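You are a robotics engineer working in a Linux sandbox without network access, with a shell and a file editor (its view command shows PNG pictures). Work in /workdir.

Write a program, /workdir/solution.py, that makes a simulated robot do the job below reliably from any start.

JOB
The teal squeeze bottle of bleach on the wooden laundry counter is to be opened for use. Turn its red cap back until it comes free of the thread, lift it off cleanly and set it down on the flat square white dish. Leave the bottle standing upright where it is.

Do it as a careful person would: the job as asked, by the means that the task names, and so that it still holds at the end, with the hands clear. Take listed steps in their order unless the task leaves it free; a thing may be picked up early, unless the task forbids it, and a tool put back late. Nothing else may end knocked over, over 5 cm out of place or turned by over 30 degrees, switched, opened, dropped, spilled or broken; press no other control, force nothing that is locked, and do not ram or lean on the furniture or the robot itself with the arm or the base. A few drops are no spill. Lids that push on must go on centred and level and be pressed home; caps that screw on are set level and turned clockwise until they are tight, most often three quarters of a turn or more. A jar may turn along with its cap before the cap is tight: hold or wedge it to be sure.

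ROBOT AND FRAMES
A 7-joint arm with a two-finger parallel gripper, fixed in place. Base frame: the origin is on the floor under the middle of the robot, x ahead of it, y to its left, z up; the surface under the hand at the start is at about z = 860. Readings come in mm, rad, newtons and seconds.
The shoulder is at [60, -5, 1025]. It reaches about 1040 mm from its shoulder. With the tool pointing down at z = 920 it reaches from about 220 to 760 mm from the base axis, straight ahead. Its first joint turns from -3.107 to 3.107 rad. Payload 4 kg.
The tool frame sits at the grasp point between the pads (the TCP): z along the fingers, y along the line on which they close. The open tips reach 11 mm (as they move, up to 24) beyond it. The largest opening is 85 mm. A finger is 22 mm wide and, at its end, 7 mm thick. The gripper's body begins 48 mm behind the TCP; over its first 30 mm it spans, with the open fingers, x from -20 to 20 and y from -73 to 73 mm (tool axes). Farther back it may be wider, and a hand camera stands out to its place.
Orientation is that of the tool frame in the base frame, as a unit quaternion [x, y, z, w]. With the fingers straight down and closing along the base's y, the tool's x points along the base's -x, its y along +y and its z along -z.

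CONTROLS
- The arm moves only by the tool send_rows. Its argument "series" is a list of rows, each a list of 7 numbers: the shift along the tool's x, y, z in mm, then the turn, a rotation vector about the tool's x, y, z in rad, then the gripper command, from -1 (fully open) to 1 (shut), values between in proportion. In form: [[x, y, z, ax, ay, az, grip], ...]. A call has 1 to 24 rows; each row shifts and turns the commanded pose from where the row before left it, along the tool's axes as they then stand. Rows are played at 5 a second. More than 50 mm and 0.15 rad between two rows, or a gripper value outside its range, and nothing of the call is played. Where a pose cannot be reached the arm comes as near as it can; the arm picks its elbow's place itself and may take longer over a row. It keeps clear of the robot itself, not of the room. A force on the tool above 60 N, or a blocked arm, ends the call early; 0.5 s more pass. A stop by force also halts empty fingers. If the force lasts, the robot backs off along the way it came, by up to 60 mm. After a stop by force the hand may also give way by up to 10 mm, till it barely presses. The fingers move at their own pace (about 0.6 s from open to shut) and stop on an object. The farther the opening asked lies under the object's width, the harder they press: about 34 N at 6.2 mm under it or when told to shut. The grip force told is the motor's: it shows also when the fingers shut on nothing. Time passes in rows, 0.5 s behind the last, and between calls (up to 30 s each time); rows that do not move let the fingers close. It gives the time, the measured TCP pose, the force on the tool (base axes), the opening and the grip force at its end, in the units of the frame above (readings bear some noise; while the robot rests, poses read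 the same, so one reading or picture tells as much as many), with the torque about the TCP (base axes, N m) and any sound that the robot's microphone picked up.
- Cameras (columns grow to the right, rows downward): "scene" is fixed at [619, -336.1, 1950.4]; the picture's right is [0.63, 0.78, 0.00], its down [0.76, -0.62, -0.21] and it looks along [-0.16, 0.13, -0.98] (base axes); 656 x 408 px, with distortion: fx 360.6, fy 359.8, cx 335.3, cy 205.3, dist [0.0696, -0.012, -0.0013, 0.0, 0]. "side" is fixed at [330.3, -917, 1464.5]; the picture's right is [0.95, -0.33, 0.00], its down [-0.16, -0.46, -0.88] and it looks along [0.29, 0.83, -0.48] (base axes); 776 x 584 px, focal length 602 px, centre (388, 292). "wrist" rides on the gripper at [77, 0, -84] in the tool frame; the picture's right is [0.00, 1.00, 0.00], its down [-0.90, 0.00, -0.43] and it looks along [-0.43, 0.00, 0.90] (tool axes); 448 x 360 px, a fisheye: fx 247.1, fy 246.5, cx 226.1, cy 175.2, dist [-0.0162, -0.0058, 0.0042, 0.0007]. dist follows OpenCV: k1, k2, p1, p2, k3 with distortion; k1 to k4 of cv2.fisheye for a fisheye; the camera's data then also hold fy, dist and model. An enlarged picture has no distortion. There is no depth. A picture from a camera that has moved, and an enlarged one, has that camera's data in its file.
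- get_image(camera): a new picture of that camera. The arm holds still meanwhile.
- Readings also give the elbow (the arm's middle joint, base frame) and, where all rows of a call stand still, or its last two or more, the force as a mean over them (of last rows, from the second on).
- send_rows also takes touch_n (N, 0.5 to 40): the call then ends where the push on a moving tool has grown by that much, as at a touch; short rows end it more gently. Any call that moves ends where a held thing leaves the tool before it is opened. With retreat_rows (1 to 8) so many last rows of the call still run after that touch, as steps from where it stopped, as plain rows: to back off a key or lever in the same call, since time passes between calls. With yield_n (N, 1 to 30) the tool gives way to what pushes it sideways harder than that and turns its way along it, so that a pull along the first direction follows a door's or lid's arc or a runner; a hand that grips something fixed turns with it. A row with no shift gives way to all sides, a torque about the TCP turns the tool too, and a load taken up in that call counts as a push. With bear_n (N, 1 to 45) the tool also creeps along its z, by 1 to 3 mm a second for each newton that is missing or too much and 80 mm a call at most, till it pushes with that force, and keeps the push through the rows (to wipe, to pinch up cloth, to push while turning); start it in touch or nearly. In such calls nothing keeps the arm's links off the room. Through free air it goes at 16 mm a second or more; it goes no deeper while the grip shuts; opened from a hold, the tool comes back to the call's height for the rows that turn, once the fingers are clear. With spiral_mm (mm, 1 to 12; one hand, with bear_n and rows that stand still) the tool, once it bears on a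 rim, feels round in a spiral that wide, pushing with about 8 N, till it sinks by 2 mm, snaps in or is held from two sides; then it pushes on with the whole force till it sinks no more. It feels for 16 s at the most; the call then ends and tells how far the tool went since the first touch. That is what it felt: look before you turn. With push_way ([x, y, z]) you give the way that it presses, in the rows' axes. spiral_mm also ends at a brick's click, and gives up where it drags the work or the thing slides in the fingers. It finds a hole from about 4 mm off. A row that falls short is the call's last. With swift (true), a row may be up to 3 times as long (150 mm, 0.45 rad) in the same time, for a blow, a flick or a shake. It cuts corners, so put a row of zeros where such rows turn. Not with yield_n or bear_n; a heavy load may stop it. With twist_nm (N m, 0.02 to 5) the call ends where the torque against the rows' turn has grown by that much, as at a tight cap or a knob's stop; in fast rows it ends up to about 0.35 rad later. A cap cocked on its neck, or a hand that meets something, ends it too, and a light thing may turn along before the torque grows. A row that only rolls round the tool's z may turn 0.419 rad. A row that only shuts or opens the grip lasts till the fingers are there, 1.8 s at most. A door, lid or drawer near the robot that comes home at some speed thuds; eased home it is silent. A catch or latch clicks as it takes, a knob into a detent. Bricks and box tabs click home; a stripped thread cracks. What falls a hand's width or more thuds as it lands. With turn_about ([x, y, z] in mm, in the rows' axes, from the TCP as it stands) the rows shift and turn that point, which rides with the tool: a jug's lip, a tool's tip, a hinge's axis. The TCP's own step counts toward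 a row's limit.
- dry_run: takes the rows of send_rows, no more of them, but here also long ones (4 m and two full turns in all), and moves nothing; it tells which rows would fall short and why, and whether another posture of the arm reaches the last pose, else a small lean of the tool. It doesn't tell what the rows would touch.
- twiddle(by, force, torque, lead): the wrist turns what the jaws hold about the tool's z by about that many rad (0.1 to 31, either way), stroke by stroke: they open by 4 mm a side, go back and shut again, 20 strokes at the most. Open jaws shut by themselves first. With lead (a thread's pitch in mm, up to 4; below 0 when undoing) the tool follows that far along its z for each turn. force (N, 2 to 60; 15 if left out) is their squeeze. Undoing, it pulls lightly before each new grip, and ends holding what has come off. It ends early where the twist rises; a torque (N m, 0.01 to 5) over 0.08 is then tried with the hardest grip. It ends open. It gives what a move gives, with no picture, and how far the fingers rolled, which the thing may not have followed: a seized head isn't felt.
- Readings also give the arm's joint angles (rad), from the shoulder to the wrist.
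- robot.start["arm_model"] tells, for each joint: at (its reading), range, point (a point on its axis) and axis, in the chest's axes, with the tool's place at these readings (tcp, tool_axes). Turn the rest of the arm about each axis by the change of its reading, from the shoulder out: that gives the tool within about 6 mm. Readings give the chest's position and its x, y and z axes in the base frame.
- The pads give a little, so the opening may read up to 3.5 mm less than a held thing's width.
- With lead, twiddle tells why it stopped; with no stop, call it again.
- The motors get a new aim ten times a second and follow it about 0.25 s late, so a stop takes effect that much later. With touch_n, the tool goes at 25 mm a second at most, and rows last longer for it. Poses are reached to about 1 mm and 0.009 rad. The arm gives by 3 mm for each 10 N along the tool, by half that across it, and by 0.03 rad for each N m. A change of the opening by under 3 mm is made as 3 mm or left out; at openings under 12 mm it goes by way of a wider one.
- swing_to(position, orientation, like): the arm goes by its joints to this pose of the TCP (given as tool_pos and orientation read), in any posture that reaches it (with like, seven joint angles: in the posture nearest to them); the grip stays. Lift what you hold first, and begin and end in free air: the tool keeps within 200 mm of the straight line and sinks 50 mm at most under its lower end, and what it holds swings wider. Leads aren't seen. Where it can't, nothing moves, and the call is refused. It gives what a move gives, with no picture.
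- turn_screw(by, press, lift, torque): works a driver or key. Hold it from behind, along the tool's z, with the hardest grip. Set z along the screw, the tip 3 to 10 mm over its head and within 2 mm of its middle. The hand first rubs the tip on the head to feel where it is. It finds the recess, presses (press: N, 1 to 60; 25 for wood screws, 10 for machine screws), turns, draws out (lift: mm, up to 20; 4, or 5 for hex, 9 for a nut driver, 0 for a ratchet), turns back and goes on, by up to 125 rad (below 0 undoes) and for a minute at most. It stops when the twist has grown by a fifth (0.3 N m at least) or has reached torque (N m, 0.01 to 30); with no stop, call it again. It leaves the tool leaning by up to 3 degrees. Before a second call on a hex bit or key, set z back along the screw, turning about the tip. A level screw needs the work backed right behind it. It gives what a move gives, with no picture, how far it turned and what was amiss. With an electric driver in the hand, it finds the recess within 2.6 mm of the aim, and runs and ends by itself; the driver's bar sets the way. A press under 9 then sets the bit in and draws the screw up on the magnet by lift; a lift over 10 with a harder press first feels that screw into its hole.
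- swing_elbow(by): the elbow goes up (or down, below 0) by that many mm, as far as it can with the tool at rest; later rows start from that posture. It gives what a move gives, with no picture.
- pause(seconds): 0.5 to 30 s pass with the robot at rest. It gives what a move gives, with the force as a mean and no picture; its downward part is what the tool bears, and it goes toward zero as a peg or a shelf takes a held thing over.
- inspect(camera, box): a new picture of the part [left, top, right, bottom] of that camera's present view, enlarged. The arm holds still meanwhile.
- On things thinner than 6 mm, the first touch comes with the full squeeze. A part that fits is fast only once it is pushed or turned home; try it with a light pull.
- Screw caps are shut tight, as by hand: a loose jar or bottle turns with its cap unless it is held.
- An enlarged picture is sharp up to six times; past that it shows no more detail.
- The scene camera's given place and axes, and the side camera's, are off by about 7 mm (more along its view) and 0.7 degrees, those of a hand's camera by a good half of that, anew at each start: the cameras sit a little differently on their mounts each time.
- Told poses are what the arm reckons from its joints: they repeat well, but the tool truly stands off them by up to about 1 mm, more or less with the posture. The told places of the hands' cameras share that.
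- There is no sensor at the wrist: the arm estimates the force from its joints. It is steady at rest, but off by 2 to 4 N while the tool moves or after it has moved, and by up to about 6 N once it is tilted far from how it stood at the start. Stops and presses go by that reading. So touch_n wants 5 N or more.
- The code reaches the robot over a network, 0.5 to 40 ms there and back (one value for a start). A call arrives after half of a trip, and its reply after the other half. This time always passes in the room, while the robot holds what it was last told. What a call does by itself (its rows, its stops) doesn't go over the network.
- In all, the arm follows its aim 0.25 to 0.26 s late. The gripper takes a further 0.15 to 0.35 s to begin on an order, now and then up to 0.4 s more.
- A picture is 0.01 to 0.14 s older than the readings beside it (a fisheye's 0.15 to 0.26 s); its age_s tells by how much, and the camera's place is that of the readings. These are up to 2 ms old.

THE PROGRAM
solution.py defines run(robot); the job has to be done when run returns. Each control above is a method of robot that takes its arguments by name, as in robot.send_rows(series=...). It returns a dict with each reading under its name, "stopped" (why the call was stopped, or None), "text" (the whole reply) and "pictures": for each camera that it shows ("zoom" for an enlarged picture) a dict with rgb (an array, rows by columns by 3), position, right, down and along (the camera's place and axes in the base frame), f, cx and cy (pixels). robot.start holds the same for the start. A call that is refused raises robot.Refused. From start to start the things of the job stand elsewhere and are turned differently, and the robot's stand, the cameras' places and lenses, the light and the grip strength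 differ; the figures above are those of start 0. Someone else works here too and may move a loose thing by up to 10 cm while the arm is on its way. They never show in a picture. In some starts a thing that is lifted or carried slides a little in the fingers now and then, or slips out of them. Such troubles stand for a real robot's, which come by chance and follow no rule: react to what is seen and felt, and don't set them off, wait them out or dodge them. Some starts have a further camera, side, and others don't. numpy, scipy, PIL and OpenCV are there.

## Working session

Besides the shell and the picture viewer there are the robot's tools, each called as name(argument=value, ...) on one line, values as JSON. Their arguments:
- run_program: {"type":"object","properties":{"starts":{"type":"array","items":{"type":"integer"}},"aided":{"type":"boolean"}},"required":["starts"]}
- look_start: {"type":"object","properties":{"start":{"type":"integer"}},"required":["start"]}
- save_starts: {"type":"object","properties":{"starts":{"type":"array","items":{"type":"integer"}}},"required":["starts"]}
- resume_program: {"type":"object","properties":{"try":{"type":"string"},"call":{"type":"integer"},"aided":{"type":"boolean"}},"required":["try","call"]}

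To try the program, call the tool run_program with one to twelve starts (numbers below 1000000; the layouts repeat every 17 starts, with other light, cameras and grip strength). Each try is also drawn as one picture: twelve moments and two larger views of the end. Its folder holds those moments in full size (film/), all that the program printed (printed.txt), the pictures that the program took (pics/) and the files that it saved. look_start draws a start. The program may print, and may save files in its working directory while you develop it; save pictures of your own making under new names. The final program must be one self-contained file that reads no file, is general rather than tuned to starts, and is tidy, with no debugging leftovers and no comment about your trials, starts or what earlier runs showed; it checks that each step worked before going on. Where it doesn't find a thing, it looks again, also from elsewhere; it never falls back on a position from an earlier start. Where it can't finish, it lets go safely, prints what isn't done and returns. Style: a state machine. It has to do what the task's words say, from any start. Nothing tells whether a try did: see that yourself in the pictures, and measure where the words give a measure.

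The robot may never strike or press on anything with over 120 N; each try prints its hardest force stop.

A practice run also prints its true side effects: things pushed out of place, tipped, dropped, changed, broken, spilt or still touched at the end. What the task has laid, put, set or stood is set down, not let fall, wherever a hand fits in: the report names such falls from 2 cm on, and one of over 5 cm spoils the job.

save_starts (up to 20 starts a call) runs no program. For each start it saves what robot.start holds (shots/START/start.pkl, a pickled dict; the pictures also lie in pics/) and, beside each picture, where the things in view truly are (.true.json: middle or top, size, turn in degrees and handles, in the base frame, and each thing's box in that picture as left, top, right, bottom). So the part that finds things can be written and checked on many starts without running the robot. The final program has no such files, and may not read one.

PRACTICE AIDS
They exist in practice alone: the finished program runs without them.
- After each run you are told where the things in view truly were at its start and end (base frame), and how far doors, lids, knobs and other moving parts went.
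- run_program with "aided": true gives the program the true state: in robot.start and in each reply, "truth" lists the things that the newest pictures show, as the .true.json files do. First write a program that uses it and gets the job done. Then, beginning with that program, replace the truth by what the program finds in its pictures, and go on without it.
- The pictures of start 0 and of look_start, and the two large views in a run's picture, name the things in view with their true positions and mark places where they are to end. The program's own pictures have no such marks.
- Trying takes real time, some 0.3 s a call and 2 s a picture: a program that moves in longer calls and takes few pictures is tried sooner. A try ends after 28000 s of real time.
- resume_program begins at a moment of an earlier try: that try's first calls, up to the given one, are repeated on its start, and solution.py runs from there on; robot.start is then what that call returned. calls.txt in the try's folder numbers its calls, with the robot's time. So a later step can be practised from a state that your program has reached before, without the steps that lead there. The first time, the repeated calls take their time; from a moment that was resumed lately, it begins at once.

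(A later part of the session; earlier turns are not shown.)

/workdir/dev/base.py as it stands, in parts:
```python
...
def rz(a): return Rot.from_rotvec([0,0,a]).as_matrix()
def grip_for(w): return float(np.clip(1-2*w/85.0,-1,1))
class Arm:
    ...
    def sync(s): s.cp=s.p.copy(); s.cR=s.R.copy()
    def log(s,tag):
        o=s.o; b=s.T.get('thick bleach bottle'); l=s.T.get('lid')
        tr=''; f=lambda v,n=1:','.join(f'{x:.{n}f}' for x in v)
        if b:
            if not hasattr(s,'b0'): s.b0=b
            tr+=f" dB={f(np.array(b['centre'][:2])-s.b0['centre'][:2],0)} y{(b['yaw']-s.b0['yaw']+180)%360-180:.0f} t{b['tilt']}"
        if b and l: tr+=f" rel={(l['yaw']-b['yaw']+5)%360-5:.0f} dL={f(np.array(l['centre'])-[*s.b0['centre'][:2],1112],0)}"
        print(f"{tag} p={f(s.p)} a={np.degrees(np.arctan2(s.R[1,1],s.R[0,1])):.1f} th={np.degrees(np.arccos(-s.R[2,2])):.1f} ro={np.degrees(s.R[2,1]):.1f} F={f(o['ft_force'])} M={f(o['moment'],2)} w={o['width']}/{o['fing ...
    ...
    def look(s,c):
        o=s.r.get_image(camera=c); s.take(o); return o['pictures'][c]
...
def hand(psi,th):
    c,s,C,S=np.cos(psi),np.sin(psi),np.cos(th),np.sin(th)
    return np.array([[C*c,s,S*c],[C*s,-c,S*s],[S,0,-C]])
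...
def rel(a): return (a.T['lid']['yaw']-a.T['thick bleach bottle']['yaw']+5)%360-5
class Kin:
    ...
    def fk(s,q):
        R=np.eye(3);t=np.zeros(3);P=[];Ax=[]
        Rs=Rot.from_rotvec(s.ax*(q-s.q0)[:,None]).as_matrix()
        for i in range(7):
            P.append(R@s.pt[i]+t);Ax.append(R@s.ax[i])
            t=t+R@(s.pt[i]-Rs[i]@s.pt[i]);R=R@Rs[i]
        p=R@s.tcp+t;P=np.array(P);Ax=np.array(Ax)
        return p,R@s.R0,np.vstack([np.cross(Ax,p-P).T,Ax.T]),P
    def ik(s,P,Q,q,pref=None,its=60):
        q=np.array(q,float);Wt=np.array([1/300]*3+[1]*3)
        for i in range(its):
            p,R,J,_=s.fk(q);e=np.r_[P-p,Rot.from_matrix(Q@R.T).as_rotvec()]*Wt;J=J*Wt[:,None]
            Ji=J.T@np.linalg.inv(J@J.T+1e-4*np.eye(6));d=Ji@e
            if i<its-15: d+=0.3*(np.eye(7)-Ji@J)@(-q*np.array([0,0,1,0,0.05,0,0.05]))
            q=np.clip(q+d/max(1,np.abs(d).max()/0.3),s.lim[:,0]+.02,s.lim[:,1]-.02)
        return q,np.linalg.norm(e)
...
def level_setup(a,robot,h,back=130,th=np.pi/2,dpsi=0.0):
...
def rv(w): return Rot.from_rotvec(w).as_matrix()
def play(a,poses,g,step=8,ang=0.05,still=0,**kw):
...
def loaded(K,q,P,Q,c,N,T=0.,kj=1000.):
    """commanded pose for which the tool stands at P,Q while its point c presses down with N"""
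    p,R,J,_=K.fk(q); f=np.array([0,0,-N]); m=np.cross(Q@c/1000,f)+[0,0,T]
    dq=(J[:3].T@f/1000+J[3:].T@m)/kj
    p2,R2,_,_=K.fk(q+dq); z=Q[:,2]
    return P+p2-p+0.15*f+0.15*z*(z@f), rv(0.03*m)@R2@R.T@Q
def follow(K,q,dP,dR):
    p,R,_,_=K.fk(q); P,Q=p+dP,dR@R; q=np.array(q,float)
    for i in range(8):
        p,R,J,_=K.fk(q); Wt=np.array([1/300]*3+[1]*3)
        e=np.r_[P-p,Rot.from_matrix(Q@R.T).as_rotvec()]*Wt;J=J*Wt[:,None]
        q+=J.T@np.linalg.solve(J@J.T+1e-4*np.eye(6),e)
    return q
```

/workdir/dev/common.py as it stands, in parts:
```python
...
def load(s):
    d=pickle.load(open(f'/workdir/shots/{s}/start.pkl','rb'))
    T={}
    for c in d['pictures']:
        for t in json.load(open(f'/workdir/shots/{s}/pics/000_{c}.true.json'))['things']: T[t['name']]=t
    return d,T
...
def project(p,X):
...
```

run_program(starts=[0,3], aided=true)

```text
start 0: the program ran to its end; ended at 34 s after 11 calls; force stops 0; side effects: bleach/cap is still touched; picture: runs/020_start0/film.png
truly, at the start (base frame, mm): thick bleach bottle middle [744.0, -331.0, 991.0], turned -45.0 degrees; tablet dish middle [322.0, -342.0, 864.0], turned 3.0 degrees; hand spa dial middle [528.0, 65.0, 897.0], turned to 0.0 degrees (shut 0.0, open 120.0); bath thermometer middle [376.0, 280.0, 868.0], turned -90.0 degrees; rolled face cloth middle [454.0, 353.0, 886.0]; thermometer button middle [376.0, 364.0, 878.0], slid to -0.0 (shut 0.0, open 3.0)
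truly, at the end (base frame, mm): thick bleach bottle middle [741.0, -331.0, 992.0], turned -23.0 degrees; tablet dish middle [322.0, -342.0, 864.0], turned 3.0 degrees; lid middle [741.0, -331.0, 1113.0], turned -1.0 degrees; spin dryer crank middle [599.0, -304.0, 1013.0], turned to 0.0 degrees (shut 0.0, open 360.0); spin dryer lid middle [577.0, -502.0, 1014.0], turned to -0.0 degrees (shut 0.0, open 95.0); spin dryer basket middle [581.0, -502.0, 932.0], turned to 0.0 degrees (shut 0.0, open 360.0); hand spa plug middle [861.0, 54.0, 1090.0], turned -95.0 degrees; hand spa middle [615.0, 7.0, 915.0], turned -95.0 degrees; hand spa cord middle [831.0, 46.0, 927.0]
truly, parts that move: hand spa dial turns from 0 (shut) to 120 (open) degrees: 0 at the start, 0 to 0 on the way, 0 at the end; thermometer button slides from 0 (shut) to 3 (open) mm: -0 at the start, -0 to -0 on the way, -0 at the end; spin dryer crank turns from 0 (shut) to 360 (open) degrees: 0 at the start, 0 to 0 on the way, 0 at the end; spin dryer lid turns from 0 (shut) to 95 (open) degrees: -0 at the start, -0 to -0 on the way, -0 at the end; spin dryer basket turns from 0 (shut) to 360 (open) degrees: 0 at the start, 0 to 0 on the way, 0 at the end
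free p=740.6,-327.7,1139.2 a=-139.0 th=90.4 ro=0.2 F=1.2,-3.8,-1.2 M=-0.58,-0.18,0.18 w=22.3/0.1 dB=0,0 y0 t0 rel=0 dL=0,0,0  
10 p=740.9,-327.7,1137.8 a=-138.7 th=90.2 ro=0.2 F=2.0,-2.5,7.0 M=-0.64,-0.29,-0.02 w=22.3/0.2 dB=0,0 y0 t0 rel=1 dL=0,0,0  
20 p=740.8,-327.8,1137.6 a=-138.9 th=90.2 ro=0.2 F=4.8,-2.8,15.2 M=-0.77,-0.37,-0.14 w=22.3/0.0 dB=0,0 y0 t0 rel=0 dL=0,0,0  
27 p=740.7,-327.8,1137.6 a=-138.8 th=90.4 ro=0.0 F=3.7,-3.0,21.1 M=-0.86,-0.36,-0.04 w=22.3/0.0 dB=0,0 y0 t0 rel=0 dL=0,0,0  
[  0.02   1.98 -27.18]
stroke p=738.5,-327.9,1137.7 a=-123.9 th=90.0 ro=0.0 F=-2.2,-1.4,19.2 M=-0.80,-0.45,0.01 w=22.3/0.1 dB=-2,2 y15 t0 rel=0 dL=-2,1,1  
stroke p=737.0,-329.9,1137.8 a=-109.2 th=90.1 ro=0.1 F=-2.1,-2.1,19.9 M=-0.46,-0.16,-0.01 w=22.3/0.1 dB=-3,0 y22 t0 rel=8 dL=-3,0,1  
stroke p=736.5,-331.4,1137.7 a=-94.4 th=90.1 ro=-0.0 F=-2.6,-2.6,20.4 M=-0.42,-0.26,0.34 w=22.3/0.1 dB=-3,0 y22 t0 rel=22 dL=-3,0,1

start 3: the program ran to its end; ended at 37 s after 11 calls; force stops 0; side effects: bleach was pushed out of place; bleach/cap is still touched; picture: runs/020_start3/film.png
truly, at the start (base frame, mm): thick bleach bottle middle [841.0, 290.0, 991.0], turned -69.0 degrees; tablet dish middle [601.0, 109.0, 864.0], turned 83.0 degrees
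truly, at the end (base frame, mm): thick bleach bottle middle [841.0, 289.0, 991.0], turned -25.0 degrees; tablet dish middle [601.0, 109.0, 864.0], turned 83.0 degrees; lid middle [841.0, 289.0, 1112.0], turned -24.0 degrees; spin dryer crank middle [716.0, 243.0, 1013.0], turned to 0.0 degrees (shut 0.0, open 360.0); spin dryer lid middle [841.0, 88.0, 1014.0], turned to -0.0 degrees (shut 0.0, open 95.0); spin dryer basket middle [845.0, 90.0, 932.0], turned to 0.0 degrees (shut 0.0, open 360.0); hand spa plug middle [646.0, 681.0, 1090.0], turned -50.0 degrees
truly, parts that move: spin dryer crank turns from 0 (shut) to 360 (open) degrees: 0 at the start, 0 to 0 on the way, 0 at the end; spin dryer lid turns from 0 (shut) to 95 (open) degrees: -0 at the start, -0 to -0 on the way, -0 at the end; spin dryer basket turns from 0 (shut) to 360 (open) degrees: 0 at the start, 0 to 0 on the way, 0 at the end
free p=836.3,290.6,1140.0 a=-92.6 th=90.2 ro=0.2 F=0.1,1.7,1.7 M=0.18,0.24,-0.14 w=22.1/0.0 dB=0,0 y0 t0 rel=0 dL=0,0,0  
10 p=836.2,290.3,1137.7 a=-92.6 th=90.0 ro=0.0 F=0.5,3.2,10.7 M=0.17,0.12,-0.30 w=22.1/0.3 dB=0,0 y0 t0 rel=0 dL=0,0,0  
20 p=836.1,290.3,1137.6 a=-92.4 th=90.2 ro=0.3 F=0.7,3.3,19.6 M=0.21,0.19,-0.30 w=22.1/0.2 dB=0,0 y1 t0 rel=0 dL=0,0,0  
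27 p=836.0,290.3,1137.5 a=-92.5 th=90.2 ro=0.1 F=1.4,2.5,26.4 M=0.18,0.16,-0.22 w=22.1/0.2 dB=0,0 y1 t0 rel=-1 dL=0,0,0  
[ -1.07   1.86 -31.3 ]
stroke p=834.1,288.3,1137.6 a=-77.7 th=90.0 ro=0.0 F=-4.6,1.2,26.4 M=0.08,0.44,-0.53 w=22.1/0.1 dB=-3,-1 y15 t0 rel=0 dL=-2,-1,1  
stroke p=836.8,283.1,1137.4 a=-63.3 th=90.0 ro=0.0 F=-2.4,-2.5,26.0 M=0.09,0.25,-0.30 w=22.1/0.2 dB=0,-5 y29 t0 rel=1 dL=0,-5,1  
stroke p=837.4,285.8,1137.6 a=-48.1 th=90.0 ro=0.0 F=0.9,-0.5,25.5 M=0.16,0.23,-0.14 w=22.1/0.1 dB=0,-1 y44 t0 rel=1 dL=0,-1,0
```

```bash
cd /workdir; cat > dev/e18.py <<'EOF'
def run(robot):
    a=Arm(robot); K=Kin(robot.start)
    b=np.array(a.T['thick bleach bottle']['centre']); az=np.arctan2(b[1],b[0]-60); top=np.array([b[0],b[1],1126.])
    psi=az-0.4
    level_setup(a,robot,1230,back=70,dpsi=-0.4); a.look('wrist'); a.sync()
    Q,c,g=hand(psi,np.pi/2),np.array([-11.7,0,5.]),grip_for(22)
    def pose(N,yaw=0,T=0,off=(0,0,0)):
        R=rz(yaw)@Q; P=top-R@c+rz(az)@off
        q=follow(K,a.o['joint angles'],P-a.p,R@a.R.T)
        return loaded(K,q,P,R,c,N,T)
    def at(): return (rz(-az)@(a.p+a.R@c-top))[:2]
    P=top-Q@c
    play(a,[(P+[0,0,30],Q)],g,20,0.1)
    play(a,[(P+[0,0,5],Q)],g,4,still=3); a.sync()
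    ys=np.arange(16)*0.05; free=[]
    for y in ys:
        play(a,[pose(0,y,off=(0,0,3))],g,4,still=2); free.append((at(),np.array(a.o['mean force']),a.o['moment'][2]))
    play(a,[pose(0,0,off=(0,0,3))],g,4,.1)
    play(a,[pose(28)],g,6,still=3)
    for y,(p0,F0,M0) in zip(ys,free):
        play(a,[pose(28,y,.25)],g,4,still=2); B=a.T['thick bleach bottle']
        print(f'{y:.2f}',p0,at(),rz(-az)@(a.o['mean force']-F0),round(a.o['moment'][2]-M0,2),B['yaw'],rel(a))
EOF
cat dev/base.py dev/e18.py > solution.py
```

```text
(no output)
```

run_program(starts=[3], aided=true)

```text
start 3: the program ran to its end; ended at 75 s after 38 calls; force stops 0; side effects: bleach was pushed out of place; bleach/cap is still touched; picture: runs/021_start3/film.png
truly, at the start (base frame, mm): thick bleach bottle middle [841.0, 290.0, 991.0], turned -69.0 degrees; tablet dish middle [601.0, 109.0, 864.0], turned 83.0 degrees
truly, at the end (base frame, mm): thick bleach bottle middle [841.0, 290.0, 991.0], turned -32.0 degrees; tablet dish middle [601.0, 109.0, 864.0], turned 83.0 degrees; lid middle [841.0, 290.0, 1112.0], turned -31.0 degrees; spin dryer crank middle [716.0, 243.0, 1013.0], turned to 0.0 degrees (shut 0.0, open 360.0); spin dryer lid middle [841.0, 88.0, 1014.0], turned to -0.0 degrees (shut 0.0, open 95.0); spin dryer basket middle [845.0, 90.0, 932.0], turned to 0.0 degrees (shut 0.0, open 360.0); hand spa plug middle [646.0, 681.0, 1090.0], turned -50.0 degrees
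truly, parts that move: spin dryer crank turns from 0 (shut) to 360 (open) degrees: 0 at the start, 0 to 0 on the way, 0 at the end; spin dryer lid turns from 0 (shut) to 95 (open) degrees: -0 at the start, -0 to -0 on the way, -0 at the end; spin dryer basket turns from 0 (shut) to 360 (open) degrees: 0 at the start, 0 to 0 on the way, 0 at the end
0.00 [ 0.49 -0.1 ] [-0.29  0.87] [ 0.55  1.34 26.27] -0.17 -68.0 0.0
0.05 [0.46 0.09] [-0.52  1.  ] [ 0.39  1.51 26.75] -0.27 -66.0 0.0
0.10 [-0.34 -0.28] [-0.87  0.84] [-0.98  1.98 25.82] -0.27 -63.0 0.0
0.15 [-0.39  0.2 ] [-1.03  0.74] [-0.2   1.02 25.2 ] -0.21 -61.0 1.0
0.20 [-0.54 -0.03] [-0.58  0.81] [-0.39  1.78 24.52] -0.32 -58.0 0.0
0.25 [-0.45  0.62] [-0.8   0.38] [-0.18  1.93 24.93] 0.02 -56.0 1.0
0.30 [-0.41  0.31] [-0.83 -0.48] [-0.89  0.95 24.07] 0.11 -54.0 1.0
0.35 [0.11 0.41] [-0.62 -0.62] [-0.88 -0.82 25.78] 0.05 -51.0 0.0
0.40 [-0.05  0.39] [-0.22 -0.7 ] [ 0.33 -0.66 26.1 ] 0.14 -49.0 1.0
0.45 [0.1  0.46] [-0.13 -1.04] [-1.    0.93 27.86] -0.37 -47.0 1.0
0.50 [-0.36 -0.08] [ 0.13 -0.99] [ 0.56  0.51 28.32] -0.2 -44.0 0.0
0.55 [0.57 0.12] [ 0.28 -0.83] [ 0.68  0.19 27.91] -0.29 -42.0 0.0
0.60 [-0.27  0.58] [-0.09 -0.43] [ 2.86  0.37 28.54] -0.23 -40.0 0.0
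0.65 [0.34 0.03] [-0.15 -0.43] [ 1.61  1.27 29.2 ] -0.23 -37.0 0.0
0.70 [-0.53 -0.19] [ 0.07 -0.3 ] [ 1.57  1.37 28.39] -0.44 -35.0 1.0
0.75 [-0.09 -0.03] [0.02 0.05] [ 0.61  2.12 28.86] -0.57 -32.0 1.0
```

```bash
cd /workdir; cat > dev/e19.py <<'EOF'
def run(robot):
    np.set_printoptions(precision=1)
    a=Arm(robot); K=Kin(robot.start)
    b=np.array(a.T['thick bleach bottle']['centre']); az=np.arctan2(b[1],b[0]-60); top=np.array([b[0],b[1],1126.])
    level_setup(a,robot,1230,back=70,dpsi=-0.4); a.look('wrist'); a.sync()
    Q,c,g=hand(az,np.pi/2),np.array([-11.7,0,5.]),grip_for(22)
    def pose(N,yaw=0,T=0,off=(0,0,0)):
        R=rz(yaw)@Q; P=top-R@c+rz(az)@off
        q=follow(K,a.o['joint angles'],P-a.p,R@a.R.T)
        return loaded(K,q,P,R,c,N,T,kj=900)
    def at(): return (rz(-az)@(a.p+a.R@c-top))[:2]
    play(a,[pose(0,-.4,off=(0,0,30))],g,20,0.1)
    for y in (-.4,0,.4):
        play(a,[pose(0,y,off=(0,0,6))],g,6,.1); play(a,[pose(0,y,off=(0,0,2))],g,2,still=2); F0=np.array(a.o['mean force']); p0=at()
        play(a,[pose(26,y)],g,6,still=3); F1=rz(-az)@(a.o['mean force']-F0)
        play(a,[pose(40,y),pose(53,y)],g,6,still=4); F2=rz(-az)@(a.o.get('mean force',F0)-F0)
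        out=[]
        for s in (1,-1):
            play(a,[pose(0,y,off=(0,0,6))],g,4,still=1); a.sync(); play(a,[pose(0,y,off=(0,0,2))],g,2); pf=at()
            play(a,[pose(10,y)],g,6,still=1); p1=at()
            play(a,[pose(26,y),pose(42,y),pose(42,y),pose(42,y+s*.12,s*.3),pose(42,y+s*.12,s*.3),pose(26,y+s*.12),pose(10,y+s*.12)],g,8,0.03,still=1)
            out+=[at()-p1]; top[:2]+=(rz(az)[:2,:2]@out[-1])
            play(a,[pose(0,y+s*.12,off=(0,0,6))],g,4)
        print(y,F1,F2,*out,a.T['thick bleach bottle']['yaw'],rel(a))
EOF
cat dev/base.py dev/e19.py > solution.py
```

```text
(no output)
```

run_program(starts=[3,7], aided=true)

```text
start 3: the program ran to its end; ended at 99 s after 45 calls; force stops 0; side effects: none; picture: runs/022_start3/film.png
truly, at the start (base frame, mm): thick bleach bottle middle [841.0, 290.0, 991.0], turned -69.0 degrees; tablet dish middle [601.0, 109.0, 864.0], turned 83.0 degrees
truly, at the end (base frame, mm): thick bleach bottle middle [833.0, 286.0, 991.0], turned -69.0 degrees; tablet dish middle [601.0, 109.0, 864.0], turned 83.0 degrees; lid middle [833.0, 286.0, 1113.0], turned -68.0 degrees; spin dryer crank middle [716.0, 243.0, 1013.0], turned to 0.0 degrees (shut 0.0, open 360.0); spin dryer lid middle [841.0, 88.0, 1014.0], turned to -0.0 degrees (shut 0.0, open 95.0); spin dryer basket middle [845.0, 90.0, 932.0], turned to 0.0 degrees (shut 0.0, open 360.0); hand spa plug middle [646.0, 681.0, 1090.0], turned -50.0 degrees
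truly, parts that move: spin dryer crank turns from 0 (shut) to 360 (open) degrees: 0 at the start, 0 to 0 on the way, 0 at the end; spin dryer lid turns from 0 (shut) to 95 (open) degrees: -0 at the start, -0 to -0 on the way, -0 at the end; spin dryer basket turns from 0 (shut) to 360 (open) degrees: 0 at the start, 0 to 0 on the way, 0 at the end
-0.4 [ 0.6 -0.4 25.6] [ 5.5 -0.1 52.7] [-0.8  0.7] [-1.2 -0.6] -68.0 0.0
0 [ 1.9 -0.3 25.4] [ 2.8  2.3 44.1] [-0.5  1.1] [-0.7 -1.4] -69.0 0.0
0.4 [ 1.2 -0.9 26.7] [ 3.4 -2.  47.2] [-1.4  1.5] [-1.5 -2.8] -69.0 1.0

start 7: the program ran to its end; ended at 84 s after 45 calls; force stops 0; side effects: none; picture: runs/022_start7/film.png
truly, at the start (base frame, mm): thick bleach bottle middle [577.0, 374.0, 991.0], turned -127.0 degrees; tablet dish middle [234.0, 300.0, 864.0], turned -86.0 degrees; hand spa dial middle [326.0, 432.0, 897.0], turned to 0.0 degrees (shut 0.0, open 120.0); bath thermometer middle [65.0, 467.0, 868.0], turned -43.0 degrees; thermometer button middle [4.0, 524.0, 878.0], slid to -0.0 (shut 0.0, open 3.0); rolled face cloth middle [64.0, 573.0, 886.0]; rolled face cloth middle [128.0, 630.0, 886.0]
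truly, at the end (base frame, mm): thick bleach bottle middle [570.0, 370.0, 991.0], turned -126.0 degrees; tablet dish middle [234.0, 300.0, 864.0], turned -86.0 degrees; lid middle [570.0, 370.0, 1112.0], turned -126.0 degrees; spin dryer crank middle [645.0, 233.0, 1013.0], turned to 0.0 degrees (shut 0.0, open 360.0); hand spa plug middle [560.0, 669.0, 1090.0], turned -48.0 degrees; hand spa middle [428.0, 456.0, 915.0], turned -48.0 degrees; hand spa cord middle [546.0, 642.0, 927.0]; hand spa dial middle [326.0, 432.0, 897.0], turned to 0.0 degrees (shut 0.0, open 120.0); spin dryer lid middle [775.0, 82.0, 1014.0], turned to -0.0 degrees (shut 0.0, open 95.0); spin dryer basket middle [778.0, 85.0, 932.0], turned to 0.0 degrees (shut 0.0, open 360.0)
truly, parts that move: hand spa dial turns from 0 (shut) to 120 (open) degrees: 0 at the start, 0 to 0 on the way, 0 at the end; thermometer button slides from 0 (shut) to 3 (open) mm: -0 at the start, -0 to -0 on the way, -0 at the end; spin dryer crank turns from 0 (shut) to 360 (open) degrees: 0 at the start, 0 to 0 on the way, 0 at the end; spin dryer lid turns from 0 (shut) to 95 (open) degrees: -0 at the start, -0 to -0 on the way, -0 at the end; spin dryer basket turns from 0 (shut) to 360 (open) degrees: 0 at the start, 0 to 0 on the way, 0 at the end
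-0.4 [ 2.4  0.2 27.1] [ 7.1  0.  48.1] [-0.4  1. ] [-0.8 -0.6] -126.0 0.0
0 [ 1.4  1.3 24.8] [ 5.  -0.3 43.9] [-0.5  1.4] [-1.2 -0.6] -126.0 0.0
0.4 [ 0.8 -0.9 24.5] [ 4.1 -2.6 45.6] [-0.9  0.9] [-1.5 -1.2] -126.0 0.0
```

```bash
cd /workdir; cat >> dev/base.py <<'EOF'
def loaded_lin(K,q,P,Q,c,N,T=0.,kj=900.):
    p,R,J,_=K.fk(q); f=np.array([0,0,-N]); m=np.cross(Q@c/1000,f)+[0,0,T]
    d=J@((J[:3].T@f/1000+J[3:].T@m)/kj); z=Q[:,2]
    W=rv(0.03*m+d[3:])
    return P+d[:3]+0.15*f+0.15*z*(z@f), W@Q
EOF
python3 - <<'EOF'
import sys; sys.path.insert(0,'/workdir/dev')
from base import *
from common import load
for s in (3,7,0):
    d,T=load(s); K=Kin(d); b=np.array(T['thick bleach bottle']['centre']); az=np.arctan2(b[1],b[0]-60); top=np.array([b[0],b[1],1126.]); c=np.array([-11.7,0,5.])
    for y in (-.4,0):
        Q=hand(az+y,np.pi/2); P=top-Q@c; q,e=K.ik(P,Q,[-az,.5,0,2,0,-.8,0])
        o=[]
        for N in (26,42,53):
            p1,R1=loaded(K,q,P,Q,c,N,kj=900); p2,R2=loaded_lin(K,q,P,Q,c,N)
            o+=[rz(-az)@(p2+R2@c-p1-R1@c)]
        print(s,y,*o,rz(-az)@(p2+R2@c-top))
EOF
cat > dev/e20.py <<'EOF'
def run(robot):
    a=Arm(robot); K=Kin(robot.start)
    b=np.array(a.T['thick bleach bottle']['centre']); az=np.arctan2(b[1],b[0]-60); top=np.array([b[0],b[1],1126.])
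    level_setup(a,robot,1230,back=70,dpsi=-0.4); a.look('wrist'); a.sync()
    Q,c,g=hand(az-.4,np.pi/2),np.array([-11.7,0,5.]),grip_for(22)
    def pose(N,yaw=0,T=0,off=(0,0,0)):
        R=rz(yaw)@Q; P=top-R@c+rz(az)@off
        q=follow(K,a.o['joint angles'],P-a.p,R@a.R.T)
        return loaded_lin(K,q,P,R,c,N,T)
    def at(): return (rz(-az)@(a.p+a.R@c-top))[:2]
    play(a,[pose(0,0,off=(0,0,30))],g,20,0.1)
    play(a,[pose(0,0,off=(0,0,6))],g,6,.1); play(a,[pose(0,0,off=(0,0,2))],g,2,still=2); F0=np.array(a.o['mean force'])
    play(a,[pose(27)],g,6,still=4); F1=rz(-az)@(a.o['ft_force']-F0); print(F0,F1,at())
    N=27*min(56,57-F0[2])/F1[2]
    for i in range(3):
        y=i*.26
        play(a,[pose(N,y)]*4+[pose(N,y+.13,.4),pose(N,y+.26,.4),pose(N,y+.26,.4),pose(27,y+.26)],g,10,0.035,still=2); a.log('stroke'); print(at())
EOF
cat dev/base.py dev/e20.py > solution.py
```

```text
3 -0.4 [ 0.55  0.09 -0.04] [ 1.44  0.25 -0.12] [ 2.3   0.39 -0.21] [ -0.67   4.77 -67.98]
3 0 [ 0.65 -0.   -0.08] [ 1.68 -0.   -0.23] [ 2.68 -0.   -0.38] [ -2.37  -0.3  -72.76]
7 -0.4 [ 0.28  0.08 -0.05] [ 0.73  0.22 -0.13] [ 1.17  0.35 -0.21] [ -2.93   2.33 -45.3 ]
7 0 [ 0.37 -0.   -0.08] [ 0.96 -0.   -0.21] [ 1.53 -0.01 -0.35] [ -4.41  -0.17 -50.79]
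0 -0.4 [ 0.44  0.09 -0.05] [ 1.15  0.24 -0.14] [ 1.83  0.39 -0.24] [ -1.91   3.93 -59.12]
0 0 [ 0.53 -0.   -0.08] [ 1.38 -0.   -0.23] [ 2.19 -0.   -0.38] [ -3.41  -0.26 -63.87]
```

run_program(starts=[3,7,0], aided=true)

```text
start 3: the program ran to its end; ended at 26 s after 9 calls; force stops 3, the hardest at 60 N; side effects: bleach/cap is still touched; picture: runs/023_start3/film.png
truly, at the start (base frame, mm): thick bleach bottle middle [841.0, 290.0, 991.0], turned -69.0 degrees; tablet dish middle [601.0, 109.0, 864.0], turned 83.0 degrees
truly, at the end (base frame, mm): thick bleach bottle middle [841.0, 290.0, 992.0], turned -67.0 degrees; tablet dish middle [601.0, 109.0, 864.0], turned 83.0 degrees; lid middle [841.0, 289.0, 1113.0], turned -67.0 degrees; spin dryer crank middle [716.0, 243.0, 1013.0], turned to 0.0 degrees (shut 0.0, open 360.0); spin dryer lid middle [841.0, 88.0, 1014.0], turned to -0.0 degrees (shut 0.0, open 95.0); spin dryer basket middle [845.0, 90.0, 932.0], turned to 0.0 degrees (shut 0.0, open 360.0); hand spa plug middle [646.0, 681.0, 1090.0], turned -50.0 degrees
truly, parts that move: spin dryer crank turns from 0 (shut) to 360 (open) degrees: 0 at the start, 0 to 0 on the way, 0 at the end; spin dryer lid turns from 0 (shut) to 95 (open) degrees: -0 at the start, -0 to -0 on the way, -0 at the end; spin dryer basket turns from 0 (shut) to 360 (open) degrees: 0 at the start, 0 to 0 on the way, 0 at the end
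[0.22 2.79 1.97] [-1.54 -0.06  2.03] [0.44 0.24]
stroke p=837.0,288.3,1138.2 a=-93.2 th=91.4 ro=0.3 F=-0.3,0.8,5.2 M=0.23,0.48,-0.20 w=22.1/0.0 dB=0,0 y0 t0 rel=0 dL=-1,0,1 stopped in row 10: the force on the tool passed its limit at 60 N (the 
[ 0.47 -2.37]
stroke p=836.2,284.5,1137.9 a=-93.4 th=91.8 ro=-0.5 F=-0.1,1.8,5.8 M=0.40,0.40,-0.26 w=22.5/0.1 dB=-1,-1 y1 t0 rel=0 dL=-1,-1,1 stopped in row 10: the force on the tool passed its limit at 60 N (the 
[-1.47 -5.55]
stroke p=837.0,282.6,1137.2 a=-92.6 th=91.1 ro=-3.3 F=-1.1,2.4,5.3 M=0.25,0.47,-0.29 w=22.9/1.5 dB=-1,-1 y2 t0 rel=0 dL=-1,-2,1 stopped in row 9: the force on the tool passed its limit at 60 N (the  
[-1.26 -6.96]

start 7: the program ran to its end; ended at 30 s after 9 calls; force stops 0; side effects: bleach/cap is still touched; picture: runs/023_start7/film.png
truly, at the start (base frame, mm): thick bleach bottle middle [577.0, 374.0, 991.0], turned -127.0 degrees; tablet dish middle [234.0, 300.0, 864.0], turned -86.0 degrees; hand spa dial middle [326.0, 432.0, 897.0], turned to 0.0 degrees (shut 0.0, open 120.0); bath thermometer middle [65.0, 467.0, 868.0], turned -43.0 degrees; thermometer button middle [4.0, 524.0, 878.0], slid to -0.0 (shut 0.0, open 3.0); rolled face cloth middle [64.0, 573.0, 886.0]; rolled face cloth middle [128.0, 630.0, 886.0]
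truly, at the end (base frame, mm): thick bleach bottle middle [575.0, 374.0, 992.0], turned -98.0 degrees; tablet dish middle [234.0, 300.0, 864.0], turned -86.0 degrees; lid middle [575.0, 374.0, 1113.0], turned -82.0 degrees; spin dryer crank middle [645.0, 233.0, 1013.0], turned to 0.0 degrees (shut 0.0, open 360.0); hand spa plug middle [560.0, 669.0, 1090.0], turned -48.0 degrees; hand spa middle [428.0, 456.0, 915.0], turned -48.0 degrees; hand spa cord middle [546.0, 642.0, 927.0]; hand spa dial middle [326.0, 432.0, 897.0], turned to 0.0 degrees (shut 0.0, open 120.0); spin dryer lid middle [775.0, 82.0, 1014.0], turned to -0.0 degrees (shut 0.0, open 95.0); spin dryer basket middle [778.0, 85.0, 932.0], turned to 0.0 degrees (shut 0.0, open 360.0)
truly, parts that move: hand spa dial turns from 0 (shut) to 120 (open) degrees: 0 at the start, 0 to 0 on the way, 0 at the end; thermometer button slides from 0 (shut) to 3 (open) mm: -0 at the start, -0 to -0 on the way, -0 at the end; spin dryer crank turns from 0 (shut) to 360 (open) degrees: 0 at the start, 0 to 0 on the way, 0 at the end; spin dryer lid turns from 0 (shut) to 95 (open) degrees: -0 at the start, -0 to -0 on the way, -0 at the end; spin dryer basket turns from 0 (shut) to 360 (open) degrees: 0 at the start, 0 to 0 on the way, 0 at the end
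[-2.61 -2.16  0.99] [-1.25 -0.38 26.91] [ 0.   -0.13]
stroke p=571.4,369.5,1137.3 a=-62.8 th=90.0 ro=0.0 F=-5.6,-3.0,24.9 M=0.13,-0.18,-0.11 w=22.1/0.5 dB=0,0 y0 t0 rel=3 dL=0,0,0  
[-2.23 -1.12]
stroke p=573.1,369.7,1137.1 a=-47.7 th=90.1 ro=-0.1 F=-1.4,0.2,27.3 M=-0.12,0.12,-0.05 w=22.1/0.0 dB=1,1 y12 t0 rel=5 dL=1,1,1  
[-0.69 -0.61]
stroke p=572.6,370.1,1137.5 a=-32.2 th=90.0 ro=-0.1 F=-5.3,-1.1,25.8 M=0.29,0.06,-0.09 w=22.1/0.2 dB=-1,2 y17 t0 rel=16 dL=-1,2,1  
[-1.21  1.3 ]

start 0: the program ran to its end; ended at 31 s after 9 calls; force stops 0; side effects: bleach was pushed out of place; bleach/cap is still touched; picture: runs/023_start0/film.png
truly, at the start (base frame, mm): thick bleach bottle middle [744.0, -331.0, 991.0], turned -45.0 degrees; tablet dish middle [322.0, -342.0, 864.0], turned 3.0 degrees; hand spa dial middle [528.0, 65.0, 897.0], turned to 0.0 degrees (shut 0.0, open 120.0); bath thermometer middle [376.0, 280.0, 868.0], turned -90.0 degrees; rolled face cloth middle [454.0, 353.0, 886.0]; thermometer button middle [376.0, 364.0, 878.0], slid to -0.0 (shut 0.0, open 3.0)
truly, at the end (base frame, mm): thick bleach bottle middle [746.0, -328.0, 991.0], turned -3.0 degrees; tablet dish middle [322.0, -342.0, 864.0], turned 3.0 degrees; lid middle [746.0, -328.0, 1112.0], turned 0.0 degrees; spin dryer crank middle [599.0, -304.0, 1013.0], turned to 0.0 degrees (shut 0.0, open 360.0); spin dryer lid middle [577.0, -502.0, 1014.0], turned to -0.0 degrees (shut 0.0, open 95.0); spin dryer basket middle [581.0, -502.0, 932.0], turned to 0.0 degrees (shut 0.0, open 360.0); hand spa plug middle [861.0, 54.0, 1090.0], turned -95.0 degrees; hand spa middle [615.0, 7.0, 915.0], turned -95.0 degrees; hand spa cord middle [831.0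, 46.0, 927.0]
truly, parts that move: hand spa dial turns from 0 (shut) to 120 (open) degrees: 0 at the start, 0 to 0 on the way, 0 at the end; thermometer button slides from 0 (shut) to 3 (open) mm: -0 at the start, -0 to -0 on the way, -0 at the end; spin dryer crank turns from 0 (shut) to 360 (open) degrees: 0 at the start, 0 to 0 on the way, 0 at the end; spin dryer lid turns from 0 (shut) to 95 (open) degrees: -0 at the start, -0 to -0 on the way, -0 at the end; spin dryer basket turns from 0 (shut) to 360 (open) degrees: 0 at the start, 0 to 0 on the way, 0 at the end
[ 0.69 -2.83 -2.65] [ 1.4  -1.95 27.75] [-0.13  0.74]
stroke p=738.0,-328.2,1137.5 a=-124.2 th=90.0 ro=0.0 F=-2.9,-3.9,24.9 M=-0.79,-0.34,0.21 w=22.3/0.0 dB=0,0 y0 t0 rel=2 dL=0,0,0  
[-1.67 -0.82]
stroke p=739.3,-331.4,1137.7 a=-108.9 th=90.1 ro=-0.0 F=2.2,-5.1,23.5 M=-0.37,-0.50,0.24 w=22.3/0.0 dB=2,-2 y14 t0 rel=3 dL=2,-2,0  
[ 0.92 -1.8 ]
stroke p=740.9,-327.5,1137.4 a=-93.6 th=90.3 ro=-0.0 F=3.9,-1.7,23.2 M=-0.22,-0.59,0.31 w=22.3/0.2 dB=4,3 y29 t0 rel=3 dL=4,3,0  
[0.37 3.72]
```

```bash
cd /workdir; cat > dev/e20.py <<'EOF'
TH,C,W=81,[-15.3,0,-28.],24
def run(robot):
    a=Arm(robot); K=Kin(robot.start)
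    b=np.array(a.T['thick bleach bottle']['centre']); az=np.arctan2(b[1],b[0]-60); top=np.array([b[0],b[1],1126.])
    level_setup(a,robot,1230,back=70,dpsi=-0.4); a.look('wrist'); a.sync()
    Q,c,g=hand(az-.4,np.radians(TH)),np.array(C),grip_for(W)
    def pose(N,yaw=0,T=0,off=(0,0,0)):
        R=rz(yaw)@Q; P=top-R@c+rz(az)@off
        q=follow(K,a.o['joint angles'],P-a.p,R@a.R.T)
        return loaded_lin(K,q,P,R,c,N,T)
    def at(): return (rz(-az)@(a.p+a.R@c-top))
    play(a,[pose(0,0,off=(-30,0,10))],g,20,0.1)
    play(a,[pose(0,0,off=(0,0,6))],g,6,.1); play(a,[pose(0,0,off=(0,0,2))],g,2,still=2); F0=np.array(a.o['mean force'])
    play(a,[pose(24)],g,6,still=4); F1=rz(-az)@(a.o['ft_force']-F0); print(F0,F1,at())
    N=min(56,57-F0[2])*np.clip(24/F1[2],.9,1.1)
    for i in range(3):
        y=i*.26
        play(a,[pose(N,y)]*4+[pose(N,y+.13,.4),pose(N,y+.26,.4),pose(N,y+.26,.4),pose(24,y+.26)],g,10,0.035,still=2); a.log('stroke'); print(at())
    a.look('wrist')
EOF
cat dev/base.py dev/e20.py > solution.py
```

```text
(no output)
```

run_program(starts=[7,0], aided=true)

```text
start 7: the program ran to its end; ended at 31 s after 10 calls; force stops 0; side effects: bleach/cap is still touched; picture: runs/024_start7/film.png
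truly, at the start (base frame, mm): thick bleach bottle middle [577.0, 374.0, 991.0], turned -127.0 degrees; tablet dish middle [234.0, 300.0, 864.0], turned -86.0 degrees; hand spa dial middle [326.0, 432.0, 897.0], turned to 0.0 degrees (shut 0.0, open 120.0); bath thermometer middle [65.0, 467.0, 868.0], turned -43.0 degrees; thermometer button middle [4.0, 524.0, 878.0], slid to -0.0 (shut 0.0, open 3.0); rolled face cloth middle [64.0, 573.0, 886.0]; rolled face cloth middle [128.0, 630.0, 886.0]
truly, at the end (base frame, mm): thick bleach bottle middle [576.0, 374.0, 991.0], turned -126.0 degrees; tablet dish middle [234.0, 300.0, 864.0], turned -86.0 degrees; lid middle [577.0, 374.0, 1113.0], turned -83.0 degrees; spin dryer crank middle [645.0, 233.0, 1013.0], turned to 0.0 degrees (shut 0.0, open 360.0); hand spa plug middle [560.0, 669.0, 1090.0], turned -48.0 degrees; hand spa middle [428.0, 456.0, 915.0], turned -48.0 degrees; hand spa cord middle [546.0, 642.0, 927.0]; hand spa dial middle [326.0, 432.0, 897.0], turned to 0.0 degrees (shut 0.0, open 120.0); spin dryer lid middle [775.0, 82.0, 1014.0], turned to -0.0 degrees (shut 0.0, open 95.0); spin dryer basket middle [778.0, 85.0, 932.0], turned to 0.0 degrees (shut 0.0, open 360.0)
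truly, parts that move: hand spa dial turns from 0 (shut) to 120 (open) degrees: 0 at the start, 0 to 0 on the way, 0 at the end; thermometer button slides from 0 (shut) to 3 (open) mm: -0 at the start, -0 to -0 on the way, -0 at the end; spin dryer crank turns from 0 (shut) to 360 (open) degrees: 0 at the start, 0 to 0 on the way, 0 at the end; spin dryer lid turns from 0 (shut) to 95 (open) degrees: -0 at the start, -0 to -0 on the way, -0 at the end; spin dryer basket turns from 0 (shut) to 360 (open) degrees: 0 at the start, 0 to 0 on the way, 0 at the end
[-1.65 -1.27  1.04] [-0.69 -1.39 25.56] [ 0.5  -0.4   0.38]
stroke p=603.8,388.4,1137.4 a=-62.2 th=81.2 ro=-0.1 F=-0.8,0.2,22.2 M=-0.23,0.41,0.04 w=24.7/0.8 dB=0,0 y0 t0 rel=14 dL=0,0,1  
[0.45 0.19 0.54]
stroke p=599.1,394.8,1137.2 a=-47.3 th=81.2 ro=-0.1 F=-1.7,0.3,23.5 M=-0.59,0.55,-0.11 w=24.7/0.9 dB=0,0 y0 t0 rel=29 dL=0,0,1  
[0.31 0.33 0.34]
stroke p=593.0,400.2,1137.7 a=-32.4 th=81.3 ro=-0.0 F=-1.0,0.4,22.8 M=-0.39,0.48,-0.02 w=24.7/0.9 dB=-1,0 y0 t0 rel=43 dL=0,0,1  
[0.45 0.78 0.8 ]

start 0: the program ran to its end; ended at 31 s after 10 calls; force stops 0; side effects: bleach/cap is still touched; picture: runs/024_start0/film.png
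truly, at the start (base frame, mm): thick bleach bottle middle [744.0, -331.0, 991.0], turned -45.0 degrees; tablet dish middle [322.0, -342.0, 864.0], turned 3.0 degrees; hand spa dial middle [528.0, 65.0, 897.0], turned to 0.0 degrees (shut 0.0, open 120.0); bath thermometer middle [376.0, 280.0, 868.0], turned -90.0 degrees; rolled face cloth middle [454.0, 353.0, 886.0]; thermometer button middle [376.0, 364.0, 878.0], slid to -0.0 (shut 0.0, open 3.0)
truly, at the end (base frame, mm): thick bleach bottle middle [744.0, -330.0, 992.0], turned -41.0 degrees; tablet dish middle [322.0, -342.0, 864.0], turned 3.0 degrees; lid middle [744.0, -330.0, 1113.0], turned 0.0 degrees; spin dryer crank middle [599.0, -304.0, 1013.0], turned to 0.0 degrees (shut 0.0, open 360.0); spin dryer lid middle [577.0, -502.0, 1014.0], turned to -0.0 degrees (shut 0.0, open 95.0); spin dryer basket middle [581.0, -502.0, 932.0], turned to 0.0 degrees (shut 0.0, open 360.0); hand spa plug middle [861.0, 54.0, 1090.0], turned -95.0 degrees; hand spa cord middle [831.0, 46.0, 927.0]
truly, parts that move: hand spa dial turns from 0 (shut) to 120 (open) degrees: 0 at the start, 0 to 0 on the way, 0 at the end; thermometer button slides from 0 (shut) to 3 (open) mm: -0 at the start, -0 to -0 on the way, -0 at the end; spin dryer crank turns from 0 (shut) to 360 (open) degrees: 0 at the start, 0 to 0 on the way, 0 at the end; spin dryer lid turns from 0 (shut) to 95 (open) degrees: -0 at the start, -0 to -0 on the way, -0 at the end; spin dryer basket turns from 0 (shut) to 360 (open) degrees: 0 at the start, 0 to 0 on the way, 0 at the end
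[ 2.07 -3.02 -1.27] [-0.43  0.04 25.17] [ 0.84 -0.77  0.42]
stroke p=769.4,-347.8,1137.4 a=-124.2 th=81.3 ro=-0.1 F=2.7,-5.8,19.6 M=-0.36,-0.13,0.32 w=24.5/0.0 dB=0,0 y0 t0 rel=11 dL=0,0,1  
[0.52 0.35 0.51]
stroke p=773.3,-340.4,1137.4 a=-109.0 th=81.3 ro=-0.1 F=5.6,-4.7,19.9 M=0.06,0.17,0.33 w=24.5/0.1 dB=0,0 y0 t0 rel=26 dL=0,0,1  
[0.69 0.77 0.49]
stroke p=775.0,-332.3,1137.5 a=-94.2 th=81.4 ro=-0.1 F=3.8,-2.8,19.8 M=-0.16,0.13,0.18 w=24.5/0.2 dB=0,0 y0 t0 rel=41 dL=0,0,1  
[0.61 1.28 0.56]
```

save_starts(starts=[17,18,19,20,21,22,23,24,25,26,27,28,29,30,31,32,33,34,35,36])

```text
shots/17: start.pkl, pics/000_scene.true.json, pics/000_wrist.true.json, pics/000_side.true.json
shots/18: start.pkl, pics/000_scene.true.json, pics/000_wrist.true.json, pics/000_side.true.json
shots/19: start.pkl, pics/000_scene.true.json, pics/000_wrist.true.json, pics/000_side.true.json
shots/20: start.pkl, pics/000_scene.true.json, pics/000_wrist.true.json, pics/000_side.true.json
shots/21: start.pkl, pics/000_scene.true.json, pics/000_wrist.true.json, pics/000_side.true.json
shots/22: start.pkl, pics/000_scene.true.json, pics/000_wrist.true.json, pics/000_side.true.json
shots/23: start.pkl, pics/000_scene.true.json, pics/000_wrist.true.json, pics/000_side.true.json
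shots/24: start.pkl, pics/000_scene.true.json, pics/000_wrist.true.json, pics/000_side.true.json
shots/25: start.pkl, pics/000_scene.true.json, pics/000_wrist.true.json, pics/000_side.true.json
shots/26: start.pkl, pics/000_scene.true.json, pics/000_wrist.true.json, pics/000_side.true.json
shots/27: start.pkl, pics/000_scene.true.json, pics/000_wrist.true.json, pics/000_side.true.json
shots/28: start.pkl, pics/000_scene.true.json, pics/000_wrist.true.json, pics/000_side.true.json
shots/29: start.pkl, pics/000_scene.true.json, pics/000_wrist.true.json, pics/000_side.true.json
shots/30: start.pkl, pics/000_scene.true.json, pics/000_wrist.true.json, pics/000_side.true.json
shots/31: start.pkl, pics/000_scene.true.json, pics/000_wrist.true.json, pics/000_side.true.json
shots/32: start.pkl, pics/000_scene.true.json, pics/000_wrist.true.json, pics/000_side.true.json
shots/33: start.pkl, pics/000_scene.true.json, pics/000_wrist.true.json, pics/000_side.true.json
shots/34: start.pkl, pics/000_scene.true.json, pics/000_wrist.true.json, pics/000_side.true.json
shots/35: start.pkl, pics/000_scene.true.json, pics/000_wrist.true.json, pics/000_side.true.json
shots/36: start.pkl, pics/000_scene.true.json, pics/000_wrist.true.json, pics/000_side.true.json
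```

save_starts(starts=[37,38,39,40,41,42,43,44,45,46,47,48,49,50,51,52,53,54,55,56])

```text
shots/37: start.pkl, pics/000_scene.true.json, pics/000_wrist.true.json, pics/000_side.true.json
shots/38: start.pkl, pics/000_scene.true.json, pics/000_wrist.true.json, pics/000_side.true.json
shots/39: start.pkl, pics/000_scene.true.json, pics/000_wrist.true.json, pics/000_side.true.json
shots/40: start.pkl, pics/000_scene.true.json, pics/000_wrist.true.json, pics/000_side.true.json
shots/41: start.pkl, pics/000_scene.true.json, pics/000_wrist.true.json, pics/000_side.true.json
shots/42: start.pkl, pics/000_scene.true.json, pics/000_wrist.true.json, pics/000_side.true.json
shots/43: start.pkl, pics/000_scene.true.json, pics/000_wrist.true.json, pics/000_side.true.json
shots/44: start.pkl, pics/000_scene.true.json, pics/000_wrist.true.json, pics/000_side.true.json
shots/45: start.pkl, pics/000_scene.true.json, pics/000_wrist.true.json, pics/000_side.true.json
shots/46: start.pkl, pics/000_scene.true.json, pics/000_wrist.true.json, pics/000_side.true.json
shots/47: start.pkl, pics/000_scene.true.json, pics/000_wrist.true.json, pics/000_side.true.json
shots/48: start.pkl, pics/000_scene.true.json, pics/000_wrist.true.json, pics/000_side.true.json
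shots/49: start.pkl, pics/000_scene.true.json, pics/000_wrist.true.json, pics/000_side.true.json
shots/50: start.pkl, pics/000_scene.true.json, pics/000_wrist.true.json, pics/000_side.true.json
shots/51: start.pkl, pics/000_scene.true.json, pics/000_wrist.true.json, pics/000_side.true.json
shots/52: start.pkl, pics/000_scene.true.json, pics/000_wrist.true.json, pics/000_side.true.json
shots/53: start.pkl, pics/000_scene.true.json, pics/000_wrist.true.json, pics/000_side.true.json
shots/54: start.pkl, pics/000_scene.true.json, pics/000_wrist.true.json, pics/000_side.true.json
shots/55: start.pkl, pics/000_scene.true.json, pics/000_wrist.true.json, pics/000_side.true.json
shots/56: start.pkl, pics/000_scene.true.json, pics/000_wrist.true.json, pics/000_side.true.json
```

save_starts(starts=[57,58,59,60,61,62,63,64,65,66,67,68,69,70,71,72,73,74,75,76])

```text
shots/57: start.pkl, pics/000_scene.true.json, pics/000_wrist.true.json, pics/000_side.true.json
shots/58: start.pkl, pics/000_scene.true.json, pics/000_wrist.true.json, pics/000_side.true.json
shots/59: start.pkl, pics/000_scene.true.json, pics/000_wrist.true.json, pics/000_side.true.json
shots/60: start.pkl, pics/000_scene.true.json, pics/000_wrist.true.json, pics/000_side.true.json
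shots/61: start.pkl, pics/000_scene.true.json, pics/000_wrist.true.json, pics/000_side.true.json
shots/62: start.pkl, pics/000_scene.true.json, pics/000_wrist.true.json, pics/000_side.true.json
shots/63: start.pkl, pics/000_scene.true.json, pics/000_wrist.true.json, pics/000_side.true.json
shots/64: start.pkl, pics/000_scene.true.json, pics/000_wrist.true.json, pics/000_side.true.json
shots/65: start.pkl, pics/000_scene.true.json, pics/000_wrist.true.json, pics/000_side.true.json
shots/66: start.pkl, pics/000_scene.true.json, pics/000_wrist.true.json, pics/000_side.true.json
shots/67: start.pkl, pics/000_scene.true.json, pics/000_wrist.true.json, pics/000_side.true.json
shots/68: start.pkl, pics/000_scene.true.json, pics/000_wrist.true.json, pics/000_side.true.json
shots/69: start.pkl, pics/000_scene.true.json, pics/000_wrist.true.json, pics/000_side.true.json
shots/70: start.pkl, pics/000_scene.true.json, pics/000_wrist.true.json, pics/000_side.true.json
shots/71: start.pkl, pics/000_scene.true.json, pics/000_wrist.true.json, pics/000_side.true.json
shots/72: start.pkl, pics/000_scene.true.json, pics/000_wrist.true.json, pics/000_side.true.json
shots/73: start.pkl, pics/000_scene.true.json, pics/000_wrist.true.json, pics/000_side.true.json
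shots/74: start.pkl, pics/000_scene.true.json, pics/000_wrist.true.json, pics/000_side.true.json
shots/75: start.pkl, pics/000_scene.true.json, pics/000_wrist.true.json, pics/000_side.true.json
shots/76: start.pkl, pics/000_scene.true.json, pics/000_wrist.true.json, pics/000_side.true.json
```

```bash
cd /workdir; python3 - <<'EOF'
import sys; sys.path.insert(0,'dev')
from common import *
tiles=[];sizes=set()
for s in range(77):
    d,T=load(s); p=d['pictures']['scene']; b=np.array(T['thick bleach bottle']['centre']); di=np.array(T['tablet dish']['centre'])
    sizes.add((tuple(T['thick bleach bottle']['size']),tuple(T['tablet dish']['size']),p['rgb'].shape,d['pictures']['wrist']['rgb'].shape,p.get('model'),d['pictures']['wrist'].get('model'),b[2],di[2]))
    if s%17 in(0,2): print(s,b,di,np.round(p['position']),round(p['f']),np.round(d['tool_pos']),np.round(d['chest position']))
    if s>=17:
        t=[]
        for X in (b+[0,0,30],di):
            u,v=project(p,X)[0]; t.append(cv2.getRectSubPix(p['rgb'],(100,100),(float(u),float(v))))
        tiles.append(np.hstack(t))
print(sizes)
Image.fromarray(np.vstack([np.hstack(tiles[i:i+6]) for i in range(0,60,6)])).save('/tmp/m.png')
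EOF
```

```text
0 [ 744. -331.  991.] [ 322. -342.  864.] [ 619. -336. 1950.] 361 [ 360.  110. 1234.] [   0.   -0. 1025.]
2 [ 392. -769.  991.] [  75. -543.  864.] [ 485. -506. 1897.] 544 [ 218. -307. 1234.] [  -0.   -0. 1025.]
17 [ 744. -331.  991.] [ 322. -342.  864.] [ 841. -296. 1873.] 492 [ 311. -212. 1234.] [   0.   -0. 1025.]
19 [ 392. -769.  991.] [  74. -543.  864.] [ 375. -596. 1915.] 544 [ 153. -344. 1255.] [   0.    0. 1025.]
34 [ 744. -331.  991.] [ 321. -342.  864.] [ 682. -449. 1910.] 510 [ 343. -154. 1234.] [  -0.   -0. 1025.]
36 [ 392. -769.  991.] [  74. -543.  864.] [ 487. -509. 1907.] 544 [ 255. -276. 1234.] [  -0.   -0. 1025.]
51 [ 744. -331.  991.] [ 322. -342.  864.] [ 648. -233. 1950.] 409 [ 374.   36. 1234.] [  -0.   -0. 1025.]
53 [ 392. -769.  991.] [  74. -543.  864.] [ 548. -600. 1862.] 544 [ 129. -353. 1234.] [  -0.   -0. 1025.]
68 [ 744. -331.  991.] [ 321. -342.  864.] [ 588. -332. 1940.] 444 [ 370.  -66. 1263.] [   0.    0. 1025.]
70 [ 392. -769.  991.] [  74. -543.  864.] [ 431. -689. 1900.] 504 [ 155. -343. 1234.] [  -0.   -0. 1025.]
{((88.0, 70.0, 263.0), (110.0, 110.0, 8.0), (408, 656, 3), (360, 448, 3), 'radial', 'fisheye', np.float64(991.0), np.float64(864.0))}
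```

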